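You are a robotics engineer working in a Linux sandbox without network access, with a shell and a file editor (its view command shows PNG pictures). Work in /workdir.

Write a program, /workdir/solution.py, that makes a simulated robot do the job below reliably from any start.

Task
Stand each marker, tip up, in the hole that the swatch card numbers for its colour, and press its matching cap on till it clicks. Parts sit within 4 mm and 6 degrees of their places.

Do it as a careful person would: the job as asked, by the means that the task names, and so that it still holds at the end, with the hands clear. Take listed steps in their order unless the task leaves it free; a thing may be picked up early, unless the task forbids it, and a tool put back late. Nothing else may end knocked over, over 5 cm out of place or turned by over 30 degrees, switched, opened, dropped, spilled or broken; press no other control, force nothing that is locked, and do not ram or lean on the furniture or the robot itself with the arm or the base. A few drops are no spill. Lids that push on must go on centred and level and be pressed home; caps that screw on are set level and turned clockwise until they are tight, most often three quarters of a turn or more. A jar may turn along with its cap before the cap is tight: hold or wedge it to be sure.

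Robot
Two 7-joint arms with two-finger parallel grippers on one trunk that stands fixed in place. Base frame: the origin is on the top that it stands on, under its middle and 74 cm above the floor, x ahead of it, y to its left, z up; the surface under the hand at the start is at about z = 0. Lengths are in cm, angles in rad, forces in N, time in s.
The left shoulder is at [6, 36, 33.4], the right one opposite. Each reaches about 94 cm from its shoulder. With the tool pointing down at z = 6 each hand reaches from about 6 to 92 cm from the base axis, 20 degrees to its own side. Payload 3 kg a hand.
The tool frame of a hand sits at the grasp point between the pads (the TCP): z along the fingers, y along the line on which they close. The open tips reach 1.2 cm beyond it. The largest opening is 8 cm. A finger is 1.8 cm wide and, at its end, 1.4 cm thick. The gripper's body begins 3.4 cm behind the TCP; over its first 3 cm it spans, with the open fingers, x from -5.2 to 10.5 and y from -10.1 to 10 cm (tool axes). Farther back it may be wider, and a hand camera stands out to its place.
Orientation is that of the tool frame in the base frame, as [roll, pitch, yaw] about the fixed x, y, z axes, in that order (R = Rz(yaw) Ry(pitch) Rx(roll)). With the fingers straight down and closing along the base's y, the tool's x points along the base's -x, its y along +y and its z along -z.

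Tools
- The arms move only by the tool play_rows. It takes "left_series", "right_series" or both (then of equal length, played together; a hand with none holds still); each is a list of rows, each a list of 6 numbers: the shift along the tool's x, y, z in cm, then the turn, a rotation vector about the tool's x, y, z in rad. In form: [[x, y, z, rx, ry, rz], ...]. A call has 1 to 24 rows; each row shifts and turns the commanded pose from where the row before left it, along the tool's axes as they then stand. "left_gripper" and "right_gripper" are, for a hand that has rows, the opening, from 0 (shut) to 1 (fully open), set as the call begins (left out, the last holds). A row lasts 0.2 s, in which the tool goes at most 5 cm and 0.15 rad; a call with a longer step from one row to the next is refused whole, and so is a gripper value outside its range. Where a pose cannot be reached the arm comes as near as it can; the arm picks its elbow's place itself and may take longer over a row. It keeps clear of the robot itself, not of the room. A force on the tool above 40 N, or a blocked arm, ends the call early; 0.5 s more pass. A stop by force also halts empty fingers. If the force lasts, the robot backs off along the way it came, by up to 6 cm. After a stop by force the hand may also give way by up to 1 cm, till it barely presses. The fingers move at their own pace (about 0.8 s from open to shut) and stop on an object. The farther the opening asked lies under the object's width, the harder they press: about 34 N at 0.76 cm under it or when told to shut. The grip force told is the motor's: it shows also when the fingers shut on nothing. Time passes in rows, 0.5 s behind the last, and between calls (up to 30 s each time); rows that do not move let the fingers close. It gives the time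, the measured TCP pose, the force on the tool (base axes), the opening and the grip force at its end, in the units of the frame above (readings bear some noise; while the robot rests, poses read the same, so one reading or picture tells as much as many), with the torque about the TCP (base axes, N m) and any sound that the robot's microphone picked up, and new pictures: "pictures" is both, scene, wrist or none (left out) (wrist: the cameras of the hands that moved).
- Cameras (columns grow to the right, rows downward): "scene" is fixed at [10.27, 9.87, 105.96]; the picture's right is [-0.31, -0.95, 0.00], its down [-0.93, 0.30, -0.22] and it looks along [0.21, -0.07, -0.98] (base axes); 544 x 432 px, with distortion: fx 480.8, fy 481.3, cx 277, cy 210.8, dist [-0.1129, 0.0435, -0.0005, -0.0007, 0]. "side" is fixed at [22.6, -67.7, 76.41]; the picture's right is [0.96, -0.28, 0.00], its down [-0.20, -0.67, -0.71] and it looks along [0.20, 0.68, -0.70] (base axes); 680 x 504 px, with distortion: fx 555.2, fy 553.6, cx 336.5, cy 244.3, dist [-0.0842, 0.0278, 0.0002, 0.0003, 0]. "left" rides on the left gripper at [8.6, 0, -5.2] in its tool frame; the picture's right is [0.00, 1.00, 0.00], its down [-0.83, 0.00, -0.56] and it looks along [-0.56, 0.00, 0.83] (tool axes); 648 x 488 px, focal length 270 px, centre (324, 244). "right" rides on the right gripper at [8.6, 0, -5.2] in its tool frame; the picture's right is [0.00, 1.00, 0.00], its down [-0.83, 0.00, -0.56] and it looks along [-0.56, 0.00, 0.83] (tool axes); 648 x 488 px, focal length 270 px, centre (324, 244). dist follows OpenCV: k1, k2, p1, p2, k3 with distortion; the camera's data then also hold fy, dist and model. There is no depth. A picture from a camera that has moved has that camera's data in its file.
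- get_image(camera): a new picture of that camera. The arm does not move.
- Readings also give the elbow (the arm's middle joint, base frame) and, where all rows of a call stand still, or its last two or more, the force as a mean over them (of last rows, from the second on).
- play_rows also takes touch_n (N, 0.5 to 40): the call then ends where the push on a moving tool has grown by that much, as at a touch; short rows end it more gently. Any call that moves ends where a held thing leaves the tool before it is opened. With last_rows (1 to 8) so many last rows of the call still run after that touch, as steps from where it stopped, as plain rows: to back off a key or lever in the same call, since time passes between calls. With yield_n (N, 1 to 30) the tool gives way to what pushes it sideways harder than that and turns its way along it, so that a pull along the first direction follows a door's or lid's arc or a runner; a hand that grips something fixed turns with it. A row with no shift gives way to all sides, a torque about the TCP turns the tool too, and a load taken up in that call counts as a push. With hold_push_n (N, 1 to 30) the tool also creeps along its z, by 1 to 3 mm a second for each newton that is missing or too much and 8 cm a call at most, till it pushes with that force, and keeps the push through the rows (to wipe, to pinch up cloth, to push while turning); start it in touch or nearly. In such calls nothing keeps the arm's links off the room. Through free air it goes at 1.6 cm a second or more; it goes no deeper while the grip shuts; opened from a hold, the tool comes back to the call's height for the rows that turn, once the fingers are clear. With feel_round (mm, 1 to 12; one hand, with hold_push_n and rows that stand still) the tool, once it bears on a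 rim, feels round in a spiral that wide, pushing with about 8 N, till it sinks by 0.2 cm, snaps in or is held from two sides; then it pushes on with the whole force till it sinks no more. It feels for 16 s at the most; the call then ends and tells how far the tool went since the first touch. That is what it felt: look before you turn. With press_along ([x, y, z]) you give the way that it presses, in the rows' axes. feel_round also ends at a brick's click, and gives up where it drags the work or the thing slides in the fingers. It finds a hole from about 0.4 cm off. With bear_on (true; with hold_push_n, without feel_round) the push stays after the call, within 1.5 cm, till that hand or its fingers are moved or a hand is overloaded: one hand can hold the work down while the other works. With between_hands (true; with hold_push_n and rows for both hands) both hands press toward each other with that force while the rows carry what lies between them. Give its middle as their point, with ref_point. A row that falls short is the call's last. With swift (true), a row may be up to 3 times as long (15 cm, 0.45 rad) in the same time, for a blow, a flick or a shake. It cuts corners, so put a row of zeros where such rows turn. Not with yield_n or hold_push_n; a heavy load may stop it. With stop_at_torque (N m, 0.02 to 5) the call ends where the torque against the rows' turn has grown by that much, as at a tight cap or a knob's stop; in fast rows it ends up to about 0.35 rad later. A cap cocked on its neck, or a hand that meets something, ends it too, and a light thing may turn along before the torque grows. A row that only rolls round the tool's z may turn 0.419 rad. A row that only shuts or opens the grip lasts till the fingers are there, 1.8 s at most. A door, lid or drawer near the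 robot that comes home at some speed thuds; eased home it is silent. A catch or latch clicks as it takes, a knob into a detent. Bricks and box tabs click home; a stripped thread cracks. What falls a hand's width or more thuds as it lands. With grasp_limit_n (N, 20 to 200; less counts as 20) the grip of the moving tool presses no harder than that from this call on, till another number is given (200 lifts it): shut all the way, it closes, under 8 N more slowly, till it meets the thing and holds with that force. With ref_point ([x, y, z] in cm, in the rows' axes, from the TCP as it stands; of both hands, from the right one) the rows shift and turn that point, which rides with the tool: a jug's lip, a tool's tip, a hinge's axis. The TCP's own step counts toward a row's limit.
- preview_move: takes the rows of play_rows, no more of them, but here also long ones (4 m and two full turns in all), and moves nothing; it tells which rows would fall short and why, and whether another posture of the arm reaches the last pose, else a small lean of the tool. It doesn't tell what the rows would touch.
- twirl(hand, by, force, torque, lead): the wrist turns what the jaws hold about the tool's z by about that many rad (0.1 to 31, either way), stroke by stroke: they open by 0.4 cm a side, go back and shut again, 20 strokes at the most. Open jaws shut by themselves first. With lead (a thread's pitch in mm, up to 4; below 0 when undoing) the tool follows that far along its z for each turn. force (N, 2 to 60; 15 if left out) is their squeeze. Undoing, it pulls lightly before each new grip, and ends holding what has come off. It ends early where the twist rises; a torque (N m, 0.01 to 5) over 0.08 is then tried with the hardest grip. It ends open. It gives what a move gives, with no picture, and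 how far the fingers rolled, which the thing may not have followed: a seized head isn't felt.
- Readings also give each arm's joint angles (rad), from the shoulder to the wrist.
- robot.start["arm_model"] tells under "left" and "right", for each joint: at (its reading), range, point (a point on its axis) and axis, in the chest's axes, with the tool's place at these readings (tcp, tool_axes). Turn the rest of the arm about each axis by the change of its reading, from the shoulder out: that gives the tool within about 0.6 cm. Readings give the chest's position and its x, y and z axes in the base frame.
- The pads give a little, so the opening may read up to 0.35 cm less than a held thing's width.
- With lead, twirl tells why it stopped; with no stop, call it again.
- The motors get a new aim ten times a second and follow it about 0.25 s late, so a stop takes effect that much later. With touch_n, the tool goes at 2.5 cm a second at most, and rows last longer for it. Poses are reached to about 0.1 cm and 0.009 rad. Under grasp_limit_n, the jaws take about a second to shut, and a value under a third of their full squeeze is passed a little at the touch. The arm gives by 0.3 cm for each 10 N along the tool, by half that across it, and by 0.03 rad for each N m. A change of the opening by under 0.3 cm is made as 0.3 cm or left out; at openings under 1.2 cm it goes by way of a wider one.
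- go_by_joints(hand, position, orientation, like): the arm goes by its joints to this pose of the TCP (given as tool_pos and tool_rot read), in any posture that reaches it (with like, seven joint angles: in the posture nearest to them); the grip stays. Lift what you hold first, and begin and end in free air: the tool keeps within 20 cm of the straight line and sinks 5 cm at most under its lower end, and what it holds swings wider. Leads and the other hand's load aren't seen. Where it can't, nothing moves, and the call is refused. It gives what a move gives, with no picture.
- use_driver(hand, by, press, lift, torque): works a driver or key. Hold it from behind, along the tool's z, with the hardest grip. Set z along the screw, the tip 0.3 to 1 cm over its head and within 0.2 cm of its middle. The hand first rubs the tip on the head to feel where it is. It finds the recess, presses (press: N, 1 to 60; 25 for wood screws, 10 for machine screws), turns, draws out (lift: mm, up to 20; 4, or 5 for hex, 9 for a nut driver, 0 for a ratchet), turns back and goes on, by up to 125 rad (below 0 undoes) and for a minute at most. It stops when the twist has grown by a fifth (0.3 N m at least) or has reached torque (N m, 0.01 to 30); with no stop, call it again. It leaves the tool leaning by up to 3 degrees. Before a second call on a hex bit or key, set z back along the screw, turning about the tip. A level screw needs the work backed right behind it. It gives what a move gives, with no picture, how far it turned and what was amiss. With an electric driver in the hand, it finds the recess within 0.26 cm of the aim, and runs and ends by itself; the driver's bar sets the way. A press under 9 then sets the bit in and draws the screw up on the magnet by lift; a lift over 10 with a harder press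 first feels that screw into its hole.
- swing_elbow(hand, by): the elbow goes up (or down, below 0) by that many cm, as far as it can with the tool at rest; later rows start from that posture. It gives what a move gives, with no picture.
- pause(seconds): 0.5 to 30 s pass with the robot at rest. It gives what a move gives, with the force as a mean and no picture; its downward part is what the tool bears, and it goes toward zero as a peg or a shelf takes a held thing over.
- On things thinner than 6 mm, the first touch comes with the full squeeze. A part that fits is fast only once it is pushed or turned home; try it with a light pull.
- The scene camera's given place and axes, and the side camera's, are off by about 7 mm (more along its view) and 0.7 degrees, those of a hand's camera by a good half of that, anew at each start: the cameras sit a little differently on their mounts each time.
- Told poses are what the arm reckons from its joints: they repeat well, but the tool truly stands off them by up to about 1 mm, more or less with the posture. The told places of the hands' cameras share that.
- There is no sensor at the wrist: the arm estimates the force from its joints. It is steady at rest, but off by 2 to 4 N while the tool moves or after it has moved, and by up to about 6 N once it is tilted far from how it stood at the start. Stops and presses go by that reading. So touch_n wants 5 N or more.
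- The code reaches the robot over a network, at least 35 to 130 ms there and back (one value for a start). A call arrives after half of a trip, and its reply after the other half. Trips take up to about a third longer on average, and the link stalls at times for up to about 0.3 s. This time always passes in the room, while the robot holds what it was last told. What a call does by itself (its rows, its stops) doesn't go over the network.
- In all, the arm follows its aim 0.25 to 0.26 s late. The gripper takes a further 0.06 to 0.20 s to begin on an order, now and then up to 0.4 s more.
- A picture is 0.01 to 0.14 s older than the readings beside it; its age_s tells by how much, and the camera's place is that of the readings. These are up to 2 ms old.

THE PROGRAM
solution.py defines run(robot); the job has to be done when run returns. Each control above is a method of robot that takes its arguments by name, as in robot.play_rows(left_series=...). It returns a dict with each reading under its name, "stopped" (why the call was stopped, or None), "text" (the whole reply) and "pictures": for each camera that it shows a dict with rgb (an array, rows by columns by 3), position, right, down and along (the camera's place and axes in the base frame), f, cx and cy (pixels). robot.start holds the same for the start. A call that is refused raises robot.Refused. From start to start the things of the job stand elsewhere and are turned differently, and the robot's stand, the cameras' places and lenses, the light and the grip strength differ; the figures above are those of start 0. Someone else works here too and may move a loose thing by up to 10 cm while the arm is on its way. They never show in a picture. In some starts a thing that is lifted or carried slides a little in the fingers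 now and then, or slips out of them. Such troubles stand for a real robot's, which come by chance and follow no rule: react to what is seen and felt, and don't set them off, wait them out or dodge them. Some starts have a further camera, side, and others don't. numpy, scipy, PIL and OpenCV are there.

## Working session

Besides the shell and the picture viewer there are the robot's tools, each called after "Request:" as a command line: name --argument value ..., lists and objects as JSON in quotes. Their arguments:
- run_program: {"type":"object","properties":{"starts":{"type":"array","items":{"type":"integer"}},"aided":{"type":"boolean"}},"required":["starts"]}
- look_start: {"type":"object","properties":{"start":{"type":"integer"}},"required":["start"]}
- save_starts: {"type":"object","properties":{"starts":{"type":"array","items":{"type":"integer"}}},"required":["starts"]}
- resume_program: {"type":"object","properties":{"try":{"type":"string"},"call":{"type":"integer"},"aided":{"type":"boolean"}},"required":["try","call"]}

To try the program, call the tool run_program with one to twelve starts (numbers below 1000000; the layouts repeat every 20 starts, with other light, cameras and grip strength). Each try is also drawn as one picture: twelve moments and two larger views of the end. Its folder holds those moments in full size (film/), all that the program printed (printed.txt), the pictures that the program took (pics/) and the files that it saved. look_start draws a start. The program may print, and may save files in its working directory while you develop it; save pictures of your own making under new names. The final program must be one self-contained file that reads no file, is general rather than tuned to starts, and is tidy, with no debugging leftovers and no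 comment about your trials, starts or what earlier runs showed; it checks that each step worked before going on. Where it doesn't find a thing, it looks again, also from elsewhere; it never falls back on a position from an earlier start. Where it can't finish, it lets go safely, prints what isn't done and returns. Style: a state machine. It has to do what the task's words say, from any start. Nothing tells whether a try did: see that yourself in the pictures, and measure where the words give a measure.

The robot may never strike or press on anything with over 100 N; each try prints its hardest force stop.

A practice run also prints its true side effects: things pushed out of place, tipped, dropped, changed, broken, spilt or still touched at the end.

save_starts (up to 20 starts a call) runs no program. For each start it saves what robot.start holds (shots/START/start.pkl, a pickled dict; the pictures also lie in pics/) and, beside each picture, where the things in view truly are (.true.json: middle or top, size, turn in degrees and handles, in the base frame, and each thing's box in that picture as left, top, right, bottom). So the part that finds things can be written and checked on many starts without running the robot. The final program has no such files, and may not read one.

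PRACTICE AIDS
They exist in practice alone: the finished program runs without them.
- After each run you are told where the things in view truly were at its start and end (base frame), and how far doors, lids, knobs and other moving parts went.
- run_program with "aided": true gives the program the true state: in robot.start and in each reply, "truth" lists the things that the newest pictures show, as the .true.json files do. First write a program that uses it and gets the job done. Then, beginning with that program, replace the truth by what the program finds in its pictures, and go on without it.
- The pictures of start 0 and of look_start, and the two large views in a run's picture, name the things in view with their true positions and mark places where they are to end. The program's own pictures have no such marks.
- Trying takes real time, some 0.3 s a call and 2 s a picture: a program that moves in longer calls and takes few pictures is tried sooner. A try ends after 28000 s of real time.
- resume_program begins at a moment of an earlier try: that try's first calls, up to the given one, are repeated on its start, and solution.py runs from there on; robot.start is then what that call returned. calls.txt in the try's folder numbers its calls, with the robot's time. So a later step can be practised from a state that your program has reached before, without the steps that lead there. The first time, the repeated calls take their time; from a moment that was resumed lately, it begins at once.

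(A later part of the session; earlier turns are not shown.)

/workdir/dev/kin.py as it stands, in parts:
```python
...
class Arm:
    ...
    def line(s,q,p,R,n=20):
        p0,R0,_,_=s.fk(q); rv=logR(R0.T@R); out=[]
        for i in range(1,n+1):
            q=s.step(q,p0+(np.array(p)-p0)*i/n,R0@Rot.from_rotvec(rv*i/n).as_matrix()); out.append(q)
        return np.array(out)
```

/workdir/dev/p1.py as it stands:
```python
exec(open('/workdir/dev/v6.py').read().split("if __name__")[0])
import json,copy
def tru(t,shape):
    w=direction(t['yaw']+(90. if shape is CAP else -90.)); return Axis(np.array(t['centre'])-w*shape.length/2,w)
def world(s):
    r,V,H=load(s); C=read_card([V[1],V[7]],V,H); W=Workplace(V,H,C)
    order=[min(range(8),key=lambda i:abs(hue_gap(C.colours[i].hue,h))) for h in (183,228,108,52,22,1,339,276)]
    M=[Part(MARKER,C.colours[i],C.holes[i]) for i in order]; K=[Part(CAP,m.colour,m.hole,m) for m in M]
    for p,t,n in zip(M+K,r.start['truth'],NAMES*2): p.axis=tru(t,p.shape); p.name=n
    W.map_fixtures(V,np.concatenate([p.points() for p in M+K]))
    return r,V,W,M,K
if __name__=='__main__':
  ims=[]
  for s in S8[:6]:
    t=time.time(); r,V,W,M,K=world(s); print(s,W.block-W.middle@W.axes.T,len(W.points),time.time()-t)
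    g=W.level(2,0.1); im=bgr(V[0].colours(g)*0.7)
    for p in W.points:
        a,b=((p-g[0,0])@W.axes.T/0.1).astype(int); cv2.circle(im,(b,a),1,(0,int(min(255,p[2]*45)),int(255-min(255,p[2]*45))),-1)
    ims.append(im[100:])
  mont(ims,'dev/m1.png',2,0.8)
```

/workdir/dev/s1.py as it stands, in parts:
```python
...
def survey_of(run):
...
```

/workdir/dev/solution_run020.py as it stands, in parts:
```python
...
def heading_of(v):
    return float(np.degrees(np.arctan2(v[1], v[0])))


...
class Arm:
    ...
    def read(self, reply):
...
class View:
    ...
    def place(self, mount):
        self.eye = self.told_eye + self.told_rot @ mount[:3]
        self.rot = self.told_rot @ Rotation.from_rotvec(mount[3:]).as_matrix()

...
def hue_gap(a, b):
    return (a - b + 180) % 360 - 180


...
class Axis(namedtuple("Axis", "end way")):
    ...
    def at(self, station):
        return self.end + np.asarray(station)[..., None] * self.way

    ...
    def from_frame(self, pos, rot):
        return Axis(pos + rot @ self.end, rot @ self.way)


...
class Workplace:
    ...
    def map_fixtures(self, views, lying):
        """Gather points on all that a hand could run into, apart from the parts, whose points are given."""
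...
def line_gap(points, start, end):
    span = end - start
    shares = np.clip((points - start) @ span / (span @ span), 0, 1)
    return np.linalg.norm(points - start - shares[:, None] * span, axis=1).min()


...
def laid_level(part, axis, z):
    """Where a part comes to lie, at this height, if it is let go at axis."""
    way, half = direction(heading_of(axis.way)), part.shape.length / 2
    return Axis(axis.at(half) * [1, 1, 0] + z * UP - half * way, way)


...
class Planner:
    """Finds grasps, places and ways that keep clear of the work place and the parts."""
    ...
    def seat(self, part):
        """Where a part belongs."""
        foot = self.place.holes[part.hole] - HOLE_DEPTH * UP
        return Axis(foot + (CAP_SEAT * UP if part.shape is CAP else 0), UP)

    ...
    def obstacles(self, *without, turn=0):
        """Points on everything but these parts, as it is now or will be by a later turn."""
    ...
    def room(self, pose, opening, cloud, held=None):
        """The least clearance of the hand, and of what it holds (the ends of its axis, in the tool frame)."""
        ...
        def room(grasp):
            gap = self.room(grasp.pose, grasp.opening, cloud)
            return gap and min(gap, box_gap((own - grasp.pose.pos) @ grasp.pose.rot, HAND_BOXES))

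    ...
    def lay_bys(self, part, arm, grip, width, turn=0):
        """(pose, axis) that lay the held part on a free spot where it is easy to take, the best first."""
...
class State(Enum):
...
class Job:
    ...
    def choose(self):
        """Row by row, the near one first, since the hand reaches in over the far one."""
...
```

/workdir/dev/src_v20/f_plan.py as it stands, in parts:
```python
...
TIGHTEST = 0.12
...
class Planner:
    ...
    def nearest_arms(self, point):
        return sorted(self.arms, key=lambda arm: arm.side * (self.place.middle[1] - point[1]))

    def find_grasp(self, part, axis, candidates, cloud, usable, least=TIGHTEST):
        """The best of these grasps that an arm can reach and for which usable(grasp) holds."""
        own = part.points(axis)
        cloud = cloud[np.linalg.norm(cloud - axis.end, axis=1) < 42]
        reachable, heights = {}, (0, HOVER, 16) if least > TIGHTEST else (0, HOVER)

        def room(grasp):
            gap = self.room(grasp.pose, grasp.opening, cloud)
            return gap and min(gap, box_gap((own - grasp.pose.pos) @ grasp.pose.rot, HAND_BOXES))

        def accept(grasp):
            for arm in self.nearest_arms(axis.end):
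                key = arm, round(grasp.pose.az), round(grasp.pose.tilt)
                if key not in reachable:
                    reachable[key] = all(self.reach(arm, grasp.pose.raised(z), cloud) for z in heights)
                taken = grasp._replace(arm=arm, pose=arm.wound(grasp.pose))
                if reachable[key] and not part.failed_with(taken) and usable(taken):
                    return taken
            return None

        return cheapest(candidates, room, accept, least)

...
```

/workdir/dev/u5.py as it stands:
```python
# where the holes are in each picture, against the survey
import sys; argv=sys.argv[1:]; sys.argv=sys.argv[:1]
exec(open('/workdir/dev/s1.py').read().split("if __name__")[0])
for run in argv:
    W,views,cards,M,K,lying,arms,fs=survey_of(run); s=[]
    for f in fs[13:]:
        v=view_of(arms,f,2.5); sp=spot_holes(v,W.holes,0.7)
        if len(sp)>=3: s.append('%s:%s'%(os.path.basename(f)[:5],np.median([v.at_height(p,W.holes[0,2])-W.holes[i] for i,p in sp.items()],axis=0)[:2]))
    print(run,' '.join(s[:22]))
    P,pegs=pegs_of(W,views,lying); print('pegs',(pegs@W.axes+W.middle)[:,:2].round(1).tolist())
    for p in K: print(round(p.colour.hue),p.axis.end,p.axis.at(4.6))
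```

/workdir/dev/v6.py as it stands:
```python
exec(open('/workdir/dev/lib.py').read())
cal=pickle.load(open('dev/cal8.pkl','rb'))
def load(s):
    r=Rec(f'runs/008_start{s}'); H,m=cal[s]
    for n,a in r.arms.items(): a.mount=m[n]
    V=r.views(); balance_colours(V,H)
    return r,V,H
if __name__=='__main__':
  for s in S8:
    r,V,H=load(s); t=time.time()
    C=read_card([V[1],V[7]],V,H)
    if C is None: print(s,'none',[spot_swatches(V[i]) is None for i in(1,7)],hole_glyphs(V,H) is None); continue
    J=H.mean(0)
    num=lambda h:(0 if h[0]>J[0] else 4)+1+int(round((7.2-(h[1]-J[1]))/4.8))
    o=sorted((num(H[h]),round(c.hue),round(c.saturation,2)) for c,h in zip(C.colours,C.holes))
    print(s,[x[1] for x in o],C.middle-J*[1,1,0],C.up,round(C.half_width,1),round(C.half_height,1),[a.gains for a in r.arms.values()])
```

View /workdir/dev/m1.png

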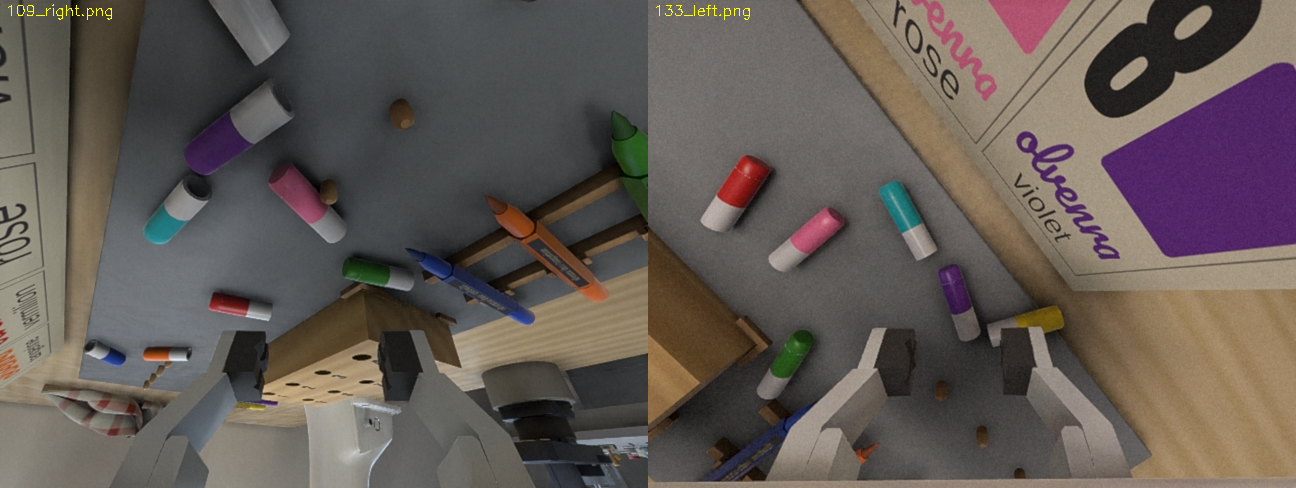

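```bash
cd /workdir && export OMP_NUM_THREADS=1 && python3 dev/u5.py 019_start113; python3 dev/seq.py 019_start113; cat dev/p2.py; echo ------; cat dev/p7.py; tail -n 3 dev/p7a.txt
```

```text
019_start113 089_l:[0.05 0.02] 093_l:[-0.02  0.06] 098_l:[0.05 0.05] 110_r:[-0.01  0.04] 122_l:[ 0.01 -0.04] 137_l:[-0.03 -0.04] 232_r:[-0.05 -0.22] 275_r:[-0.05 -0.19] 398_r:[0.1  0.03] 424_l:[-0.11 -0.07] 449_r:[0.13 0.02]
pegs [[30.3, -15.9], [39.2, -34.3], [39.2, -29.8], [39.2, -25.3], [39.2, -20.8], [39.1, 10.1], [39.2, 14.7], [39.2, 19.2], [39.2, 23.8]]
275 [ 41.9  -10.86   1.85] [46.35 -9.68  1.86]
338 [42.14  4.63  1.87] [41.33  0.1   1.86]
1 [ 35.03 -11.66   1.86] [ 39.44 -13.     1.87]
22 [30.26 25.69  1.86] [30.73 30.27  1.86]
52 [46.72 -3.63  1.86] [45.85 -8.15  1.85]
108 [43.32 17.89  1.86] [43.49 13.29  1.85]
228 [40.27  7.9   1.86] [40.55 12.49  1.86]
183 [ 37.99 -36.61   1.86] [ 42.46 -35.54   1.86]
start113  S089lsss A122l(30,10). A150r(30,-25). A179l(28,19). A206r(28,-35). A232r(38,-13)lll10 A261r(44,-10) A275r(39,-8). A303l(42,2) A318l(39,3). A341l(30,27) A356l(45,24). A386r(30,-21). A411l(30,15). A435r(28,-30). A460l(28,24). A485r(42,-36) S496rs A508l(37,-23). A531l(46,-6) A552r(39,-16). A578l(40,11) A593l(35,12) A595l(35,12). A621l(43,16) A637l(39,6). B658l
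exec(open("/workdir/dev/p1.py").read().split("\nif __name__")[0])
BASE=world(3)
def layout(s):
    r,V,W0,M0,K0=BASE; T=pickle.load(open(f'shots/{s}/start.pkl','rb')).get('truth')
    if T is None:
        best={}
        for f in glob.glob(f'shots/{s}/pics/*.true.json'):
            d=json.load(open(f)); d=d if isinstance(d,list) else d['things']
            if len(d)>len(best): best=d
        T=best
    T=[t for t in T if 'marker' in t['name']]
    if len(T)!=16: print(s,'only',len(T)); return None
    d=np.mean([t['centre'] for t in T[:8]],0)-np.mean([t['centre'] for t in r.start['truth'][:8]],0); d[2]=0
    W=copy.copy(W0); W.holes=W0.holes+d; W.middle=W0.middle+d; W.points=W0.points+d; W.mat=W0.mat+d@W.axes.T; W.block=W0.block+d@W.axes.T; W.card=W0.card._replace(middle=W0.card.middle+d)
    M=[Part(MARKER,m.colour,m.hole) for m in M0]; K=[Part(CAP,m.colour,m.hole,m) for m in M]
    for p,t,n in zip(M+K,T,NAMES*2):
        p.axis=tru(t,p.shape); p.name=n; p.sure=True; p.flat=t['tilt']==90
        if t['tilt']!=90:
            w=p.axis.way; c=np.array(t['centre']); up=1 if W.beyond(W.mat,c+w)<W.beyond(W.mat,c-w) else -1; a=np.radians(abs(90-t['tilt'])); w=w*np.cos(a)+up*np.sin(a)*UP; p.axis=Axis(c-w*p.shape.length/2,w)
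    j=Job(r)
    for a in j.arms: a.pose=Pose(np.array([40.,a.side*36,36]),180.,0.)
    j.place=W; j.markers,j.caps=M,K; j.planner=Planner(W,j.arms,M+K); return j
F=lambda p:'%.0f,%.0f,%.0f,%.0f,%.0f'%(*p.pos,p.az,p.tilt)
def sim(j,verbose=False):
    out=[]; P=j.planner
    while True:
        st=j.choose()
        if st is State.SEARCH: out.append('S(%s)'%j.part.name); continue
        if st is not State.APPROACH: break
        p,g=j.part,j.grasp; p.tries+=1; room=P.room(g.pose,g.opening,P.obstacles(p))
        def go(goal,held=None):
            a=g.arm; cs=P.route(a,a.wound(goal),P.obstacles(p if held is not None else None),held,g.opening)
            if cs is None: out.append('NR(%s %s %s>%s)'%(p.name[:2],a.name[0],F(a.pose),F(a.wound(goal))))
            
            a.pose=a.wound(goal)
        for o in j.arms:
            if o is not g.arm:
                if o not in j.parked and P.route(o,parking(o,j.place),P.obstacles(),None,3) is None: out.append('NP(%s %s)'%(o.name[0],F(o.pose)))
                o.pose=parking(o,j.place); j.parked.add(o)
        j.parked.discard(g.arm)
        go(g.pose.raised(HOVER)); g.arm.pose=g.pose.raised(3); held=g.grip.at(np.array([0,p.shape.length]))
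        if j.relay:
            pose=next((q for q,_ in P.lay_bys(p,g.arm,g.grip,g.width) if P.route(g.arm,q.raised(4),P.obstacles(p),held,g.width)),None) or next(P.lay_bys(p,g.arm,g.grip,g.width))[0]; a=g.grip.from_frame(pose.pos,pose.rot); go(pose.raised(4),held)
            out.append('[%s%s]'%(p.name[:2],' %.2f'%room if room<.35 else '')); p.axis=a; p.flat=True
        else:
            seat=P.seating(p,g.arm,g.grip,P.obstacles(p,p.marker)); r2=P.room(seat,2.3,P.obstacles(p,p.marker))
            if verbose or room<0.4 or r2<0.4: out.append('%s%s %s t%.0f s%.1f r%.2f az%.0f r%.2f;'%(p.shape.name[0],p.name[:3],g.arm.name[0],g.pose.tilt,-g.grip.end@g.grip.way,room,seat.az,r2))
            go(seat.raised(9.5),held); g.arm.pose=seat.raised(5); p.axis=P.seat(p); p.home=True
    return out,[(p.name,p.shape.name,(p.axis.at(2.3)-j.place.middle).round(1),round(heading_of(-p.axis.way))) for p in j.markers+j.caps if not p.home]
if __name__=='__main__':
  for s in map(int,sys.argv[1:]):
    j=layout(s)
    if j is None: continue
    t=time.time(); out,left=sim(j); print(s,'%.0fs'%(time.time()-t),' '.join(out),'LEFT' if left else '',left,flush=True)
------
# a due cap lands at random and rolls until something stops it: can it be finished?
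exec(open('/workdir/dev/p2.py').read().split("\nif __name__")[0])
def case(seed):
    rng=np.random.default_rng(seed); s=int(rng.integers(20)); j=layout(s); P=j.planner; W=j.place
    p=j.caps[rng.integers(8)]; P.rests=[q.axis for q in j.markers]
    for q in P.parts:
        if q is not p and (P.turn(q)<P.turn(p) or P.turn(q)==P.turn(p) and rng.random()<.5): q.axis=P.seat(q); q.home=True
    cloud=P.obstacles(p); low=cloud[(cloud[:,2]<W.mat_z+1.5)&(cloud[:,2]>W.mat_z+0.2)]; tree=cKDTree(low[:,:2]); L=p.shape.length
    line=lambda c,w:c+np.linspace(-.5,.5,15)[:,None]*L*w
    gap=lambda c,w:tree.query(line(c,w)[:,:2])[0].min()
    while True:
        c=W.middle+[rng.uniform(-7,20),rng.uniform(-26,26),0]; h=rng.uniform(0,360); w=direction(h)
        if W.beyond(W.mat,line(c,w)).max()>0 or W.beyond(W.block,line(c,w)).min()<0.6 or gap(c,w)<0.6: continue
        n=direction(h+90); d=0
        while d<10 and gap(c+0.05*n,w)>0.55: c=c+0.05*n; d+=0.05
        if d>=10 or W.beyond(W.mat,line(c,w)).max()>0: continue
        pts=line(c,w); k=tree.query(pts[:,:2])[0].argmin()
        if k in(0,14):
            piv=pts[k]; sg=1 if k==0 else -1; most=rng.uniform(0,40); t=0
            while t<most:
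                w2=direction(h+sg*(t+1)); c2=piv+sg*L/2*w2
                if gap(c2,w2)<0.5: break
                t+=1; c,w=c2,w2
        break
    c[2]=W.mat_z+p.shape.radius; p.axis=Axis(c-w*L/2,w); p.flat=True
    return s,j,p,c,w
def finish(j,p):
    P=j.planner; steps=[]
    for k in range(4):
        g=P.working_grasp(p,least=.35); rel=False
        if not g: g=P.moving_grasp(p,least=.35); rel=True
        if not g: g=P.working_grasp(p); rel=False
        if not g: g=P.moving_grasp(p); rel=True
        if not g:
            g=P.moving_grasp(p,grasps=awkward_grasps)
            if g: steps.append('awk(%s az%.0f t%.0f way%.0f st%.1f cov%.2f room%.2f)'%(g.arm.name[0],g.pose.az,g.pose.tilt,np.degrees(np.arcsin(min(1,abs(g.grip.way[1])))),-g.grip.end@g.grip.way,end_cover(g),P.room(g.pose,g.opening,P.obstacles(p))))
        if not g:
            cl=P.obstacles(p); anyg=P.find_grasp(p,p.axis,chain(moving_grasps(p,p.axis),awkward_grasps(p,p.axis)),cl,lambda g:True); steps.append('NOSPOT' if anyg else 'NOGRASP'); break
        g.arm.pose=parking(g.arm,j.place)
        if P.route(g.arm,g.pose.raised(HOVER),P.obstacles(),None,g.opening) is None: steps.append('noroute')
        if not rel: steps.append('ok'); break
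        pose,p.axis=next(P.lay_bys(p,g.arm,g.grip,g.width)); steps.append('relay')
    return steps
if __name__=='__main__':
    seeds=range(*map(int,sys.argv[1].split(':'))) if ':' in sys.argv[1] else map(int,sys.argv[1:]); R=[]; t0=time.time()
    for seed in seeds:
        if time.time()-t0>520: break
        s,j,p,c,w=case(seed); t=time.time(); steps=finish(j,p); R.append(steps[-1]=='ok' and 'noroute' not in steps); W=j.place
        if not R[-1] or 'shove' in steps or ':' not in sys.argv[1]: print(seed,'L',s,p.name,'turn',j.planner.turn(p),'J',W.middle[:2].round(0),'off',(c-W.middle)[:2].round(1),'head %.0f'%heading_of(w),steps,'%.0fs'%(time.time()-t),flush=True)
    print(np.mean(R),len(R))
97 L 2 red turn 1 J [27. -1.] off [-2.2 13.1] head 12 ['NOGRASP'] 2s
98 L 6 violet turn 1 J [27. -1.] off [5.4 2.5] head 98 ['NOGRASP'] 2s
0.75 100
```

```bash
cd /workdir && export OMP_NUM_THREADS=1 && cat > dev/u6.py <<'E'
# which planned grasps would swivel a part into a fixture, on the real surveys
import sys,time; argv=sys.argv[1:]; sys.argv=sys.argv[:1]
exec(open('/workdir/dev/s1.py').read().split("if __name__")[0])
NAME={1:'red',23:'ora',52:'yel',108:'gre',183:'tea',228:'blu',276:'vio',339:'pin'}
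for run in argv:
    W,views,cards,M,K,lying,arms,fs=survey_of(run); W.map_fixtures(views,lying)
    class R: pass
    r=R(); r.start=pickle.load(open(f'/workdir/shots/{int(run.split("start")[1])%20}/start.pkl','rb'))
    j=Job(r); j.place=W; j.markers,j.caps=M,K; P=j.planner=Planner(W,j.arms,M+K); out=[]; t=time.time()
    for p in M+K:
        p.name=NAME[min(NAME,key=lambda h:abs(hue_gap(h,p.colour.hue)))]
        if p.axis is None: p.axis=P.seat(p); p.home=True
        p.sure=True; p.flat=abs(p.axis.way[2])<0.01
    while True:
        st=j.choose()
        if st is State.SEARCH: out.append('S(%s)'%j.part.name); continue
        if st is not State.APPROACH: break
        p,g=j.part,j.grasp; p.tries+=1; room=P.room(g.pose,g.opening,P.obstacles(p))
        a=g.grip.from_frame(g.pose.pos,g.pose.rot); e=np.array([0.7,p.shape.length-0.7]); skew=hue_gap(heading_of(a.way),heading_of(p.axis.way))
        if abs(skew)>2 or room<0.35: out.append('%s%s(%s skew %.0f room %.2f fix %.2f>%.2f);'%(p.shape.name[0],p.name,'relay' if j.relay else 'work',skew,room,line_gap(W.points,*p.axis.at(e)),line_gap(W.points,*a.at(e))))
        if j.relay:
            pose,spot=next(P.lay_bys(p,g.arm,g.grip,g.width)); p.axis=laid_level(p,g.grip.from_frame(pose.pos,pose.rot),spot.end[2]); p.flat=True
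        else: p.axis=P.seat(p); p.home=True
    print(run[4:],'%.0fs'%(time.time()-t),' '.join(out),'LEFT '+str([p.name for p in M+K if not p.home]) if any(not p.home for p in M+K) else '',flush=True)
E
cat > dev/u6.sh <<'E'
cd /workdir; export OMP_NUM_THREADS=1
python3 dev/u6.py 020_start112 019_start100 019_start101 019_start102 015_start83 015_start84 019_start105 015_start86 019_start107 019_start108 015_start92 > dev/u6a_$1.txt 2>&1 &
python3 dev/u6.py 019_start113 015_start89 019_start110 019_start111 019_start114 019_start115 015_start96 015_start97 015_start98 015_start99 > dev/u6b_$1.txt 2>&1; wait; cat dev/u6a_$1.txt dev/u6b_$1.txt
E
time bash dev/u6.sh before
```

```text
start112 27s cpin(relay skew -18 room 0.20 fix 0.69>0.27); cvio(relay skew -18 room 0.53 fix 3.25>2.83); mblu(relay skew -0 room 0.35 fix 0.64>0.64); cgre(relay skew -35 room 0.37 fix 1.47>0.59); 
start100 9s cgre(work skew -10 room 0.52 fix 5.17>4.80); 
start101 15s cvio(relay skew 0 room 0.16 fix 3.83>3.83); ctea(relay skew 18 room 0.45 fix 1.14>0.66); 
start102 17s  
start83 10s cora(relay skew 0 room 0.32 fix 1.83>1.83); cpin(relay skew 18 room 0.58 fix 3.98>4.02); cblu(work skew -10 room 0.52 fix 1.73>2.07); 
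start84 17s cyel(relay skew -18 room 0.62 fix 0.94>0.82); 
start105 8s cvio(work skew 10 room 0.60 fix 1.37>1.19); 
start86 33s cpin(relay skew -18 room 0.62 fix 4.80>4.47); ctea(work skew 10 room 0.60 fix 1.77>1.48); cgre(work skew 10 room 0.60 fix 3.90>3.45); 
start107 13s ctea(relay skew 0 room 0.25 fix 0.81>0.81); cyel(relay skew -35 room 0.63 fix 0.71>0.63); 
start108 9s cred(relay skew 35 room 0.55 fix 2.38>1.76); cvio(work skew 10 room 0.60 fix 6.15>6.17); cyel(relay skew 18 room 0.62 fix 1.84>1.31); 
start92 28s cvio(relay skew -18 room 0.36 fix 3.21>3.04); mblu(work skew 0 room 0.12 fix 0.65>0.65); cgre(relay skew -35 room 0.36 fix 1.47>0.53); 
start113 20s ctea(work skew -10 room 0.47 fix 1.51>1.13); cblu(relay skew -35 room 0.36 fix 0.85>0.15); 
start89 24s ctea(relay skew 35 room 0.42 fix 0.80>0.56); cgre(work skew -10 room 0.60 fix 3.94>4.13); 
start110 10s cgre(work skew 10 room 0.59 fix 1.74>1.55); ctea(work skew -10 room 0.57 fix 1.66>1.73); 
start111 9s cpin(relay skew 0 room 0.30 fix 0.82>0.82); cvio(work skew 10 room 0.50 fix 3.88>3.92); cora(work skew -10 room 0.39 fix 2.04>2.11); cblu(relay skew -18 room 0.62 fix 1.34>1.35); 
start114 9s cora(work skew 10 room 0.61 fix 5.04>4.80); cblu(work skew -10 room 0.35 fix 1.64>1.46); ctea(work skew 10 room 0.56 fix 3.94>3.91); 
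start115 8s cred(work skew -10 room 0.42 fix 1.34>1.14); cblu(work skew 10 room 0.36 fix 1.31>1.11); cgre(work skew -10 room 0.57 fix 2.28>2.10); ctea(relay skew 18 room 0.62 fix 2.04>1.62); 
start96 12s cvio(work skew -10 room 0.57 fix 5.07>4.82); cgre(work skew -10 room 0.60 fix 1.67>1.74); cyel(work skew -10 room 0.56 fix 0.80>0.80); 
start97 14s cpin(relay skew 35 room 0.40 fix 0.84>0.80); ctea(relay skew 35 room 0.56 fix 1.74>0.88); 
start98 17s cora(work skew 10 room 0.40 fix 2.28>2.70); cyel(relay skew 35 room 0.62 fix 4.48>3.68); cblu(relay skew 35 room 0.57 fix 2.10>1.53); 
start99 18s cvio(work skew -10 room 0.44 fix 1.09>1.26); cred(work skew -10 room 0.58 fix 0.83>0.66); 
real	3m58.268s
user	6m59.484s
sys	0m1.904s
```

```bash
cd /workdir && export OMP_NUM_THREADS=1 && python3 - <<'E'
def sub(f,a,b):
    s=open(f).read(); assert s.count(a)==1,(f,a,s.count(a)); open(f,'w').write(s.replace(a,b))
sub('src/f_plan.py','''    def find_grasp(self, part, axis, candidates, cloud, usable, least=TIGHTEST):
''','''    def levers(self, part, axis, grasp):
        """Whether fingers that are set askew would swivel the part against a fixture as they shut."""
        radius, swivelled = part.shape.radius, grasp.grip.from_frame(grasp.pose.pos, grasp.pose.rot)
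        core = np.array([radius, part.shape.length - radius])
        before, after = (line_gap(self.place.points, *line.at(core)) for line in (axis, swivelled))
        return after < min(before, radius) - 0.2

    def find_grasp(self, part, axis, candidates, cloud, usable, least=TIGHTEST):
''')
sub('src/f_plan.py','''        def accept(grasp):
            for arm in self.nearest_arms(axis.end):
''','''        def accept(grasp):
            if self.levers(part, axis, grasp):
                return None
            for arm in self.nearest_arms(axis.end):
''')
E
dev/build.sh && bash dev/u6.sh after > /dev/null; diff <(cat dev/u6[ab]_before.txt | sed -E 's/ [0-9]+s / /') <(cat dev/u6[ab]_after.txt | sed -E 's/ [0-9]+s / /'); grep -c . dev/u6[ab]_after.txt
```

```text
2058 solution.py
1c1
< start112 cpin(relay skew -18 room 0.20 fix 0.69>0.27); cvio(relay skew -18 room 0.53 fix 3.25>2.83); mblu(relay skew -0 room 0.35 fix 0.64>0.64); cgre(relay skew -35 room 0.37 fix 1.47>0.59); 
---
> start112 cvio(relay skew -18 room 0.34 fix 3.25>3.08); mblu(relay skew -0 room 0.35 fix 0.64>0.64); cgre(relay skew -35 room 0.37 fix 1.47>0.59); 
11,12c11,12
< start92 cvio(relay skew -18 room 0.36 fix 3.21>3.04); mblu(work skew 0 room 0.12 fix 0.65>0.65); cgre(relay skew -35 room 0.36 fix 1.47>0.53); 
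< start113 ctea(work skew -10 room 0.47 fix 1.51>1.13); cblu(relay skew -35 room 0.36 fix 0.85>0.15); 
---
> start92 cpin(relay skew 0 room 0.12 fix 0.76>0.76); cvio(relay skew -18 room 0.58 fix 3.21>2.79); mblu(work skew 0 room 0.12 fix 0.65>0.65); cgre(relay skew -35 room 0.36 fix 1.47>0.53); 
> start113 ctea(work skew -10 room 0.47 fix 1.51>1.13); cblu(work skew -10 room 0.13 fix 0.85>0.58); 
dev/u6a_after.txt:11
dev/u6b_after.txt:10
```

```bash
cd /workdir && export OMP_NUM_THREADS=1 && head -n 3 dev/p1.py | cut -c1-200 && (timeout 560 python3 dev/p7.py 0:75 > dev/p7c.txt 2>&1 & timeout 560 python3 dev/p7.py 75:150 > dev/p7d.txt 2>&1; wait); cat dev/p7c.txt dev/p7d.txt | cut -c1-170
```

```text
exec(open('/workdir/dev/v6.py').read().split("if __name__")[0])
import json,copy
def tru(t,shape):
2 L 16 green turn 3 J [27. -1.] off [ 3.3 14.3] head 68 ['NOGRASP'] 5s
5 L 13 pink turn 1 J [27. -6.] off [ 3.2 15.7] head 85 ['NOGRASP'] 6s
23 L 0 red turn 1 J [32. -1.] off [-1.2 11. ] head 172 ['NOGRASP'] 6s
25 L 10 blue turn 3 J [ 27. -11.] off [ -6.7 -10.9] head -3 ['awk(l az-3 t44 way0 st0.6 cov-1.95 room0.38)', 'noroute', 'relay', 'ok'] 10s
39 L 19 orange turn 1 J [32. -6.] off [ 5.  17.8] head 44 ['NOGRASP'] 6s
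42 L 1 pink turn 1 J [27. -1.] off [-4.2 24.7] head -91 ['NOGRASP'] 8s
59 L 15 orange turn 1 J [27.  4.] off [ 4.9 18.2] head 34 ['NOGRASP'] 9s
0.9066666666666666 75
97 L 2 red turn 1 J [27. -1.] off [-2.2 13.1] head 12 ['NOGRASP'] 7s
107 L 2 red turn 1 J [27. -1.] off [  5.6 -23.2] head 150 ['NOGRASP'] 5s
115 L 12 red turn 1 J [32.  4.] off [ -5.3 -21.4] head -119 ['NOGRASP'] 6s
120 L 6 pink turn 1 J [27. -1.] off [ 9.6 -0.3] head -164 ['NOGRASP'] 8s
122 L 17 pink turn 1 J [32. -6.] off [-4.8 15.8] head -73 ['NOGRASP'] 9s
127 L 10 teal turn 3 J [ 27. -11.] off [ 3.  15.4] head 89 ['NOGRASP'] 9s
128 L 14 red turn 1 J [27. -1.] off [ 3.6 24.3] head 103 ['NOGRASP'] 8s
132 L 17 blue turn 3 J [32. -6.] off [-5.8 12.3] head -132 ['NOGRASP'] 9s
0.8933333333333333 75
```

```bash
cd /workdir && export OMP_NUM_THREADS=1 && sed "s/^if __name__=='__main__':/Planner.levers=lambda *a:False\nif __name__=='__main__':/" dev/p7.py > dev/p7n.py && (python3 dev/p7n.py 2 5 23 25 39 42 59 > dev/p7e.txt 2>&1 & python3 dev/p7n.py 97 107 115 120 122 127 128 132 > dev/p7f.txt 2>&1; wait); cat dev/p7e.txt dev/p7f.txt | cut -c1-170
```

```text
2 L 16 green turn 3 J [27. -1.] off [ 3.3 14.3] head 68 ['NOGRASP'] 9s
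5 L 13 pink turn 1 J [27. -6.] off [ 3.2 15.7] head 85 ['NOGRASP'] 8s
23 L 0 red turn 1 J [32. -1.] off [-1.2 11. ] head 172 ['NOGRASP'] 9s
25 L 10 blue turn 3 J [ 27. -11.] off [ -6.7 -10.9] head -3 ['awk(l az7 t36 way0 st0.6 cov-1.94 room0.57)', 'noroute', 'relay', 'ok'] 16s
39 L 19 orange turn 1 J [32. -6.] off [ 5.  17.8] head 44 ['NOGRASP'] 9s
42 L 1 pink turn 1 J [27. -1.] off [-4.2 24.7] head -91 ['NOGRASP'] 7s
59 L 15 orange turn 1 J [27.  4.] off [ 4.9 18.2] head 34 ['NOGRASP'] 8s
0.0 7
97 L 2 red turn 1 J [27. -1.] off [-2.2 13.1] head 12 ['NOGRASP'] 10s
107 L 2 red turn 1 J [27. -1.] off [  5.6 -23.2] head 150 ['NOGRASP'] 8s
115 L 12 red turn 1 J [32.  4.] off [ -5.3 -21.4] head -119 ['NOGRASP'] 8s
120 L 6 pink turn 1 J [27. -1.] off [ 9.6 -0.3] head -164 ['NOGRASP'] 8s
122 L 17 pink turn 1 J [32. -6.] off [-4.8 15.8] head -73 ['NOGRASP'] 9s
127 L 10 teal turn 3 J [ 27. -11.] off [ 3.  15.4] head 89 ['NOGRASP'] 10s
128 L 14 red turn 1 J [27. -1.] off [ 3.6 24.3] head 103 ['NOGRASP'] 8s
132 L 17 blue turn 3 J [32. -6.] off [-5.8 12.3] head -132 ['relay', 'ok'] 3s
0.125 8
```

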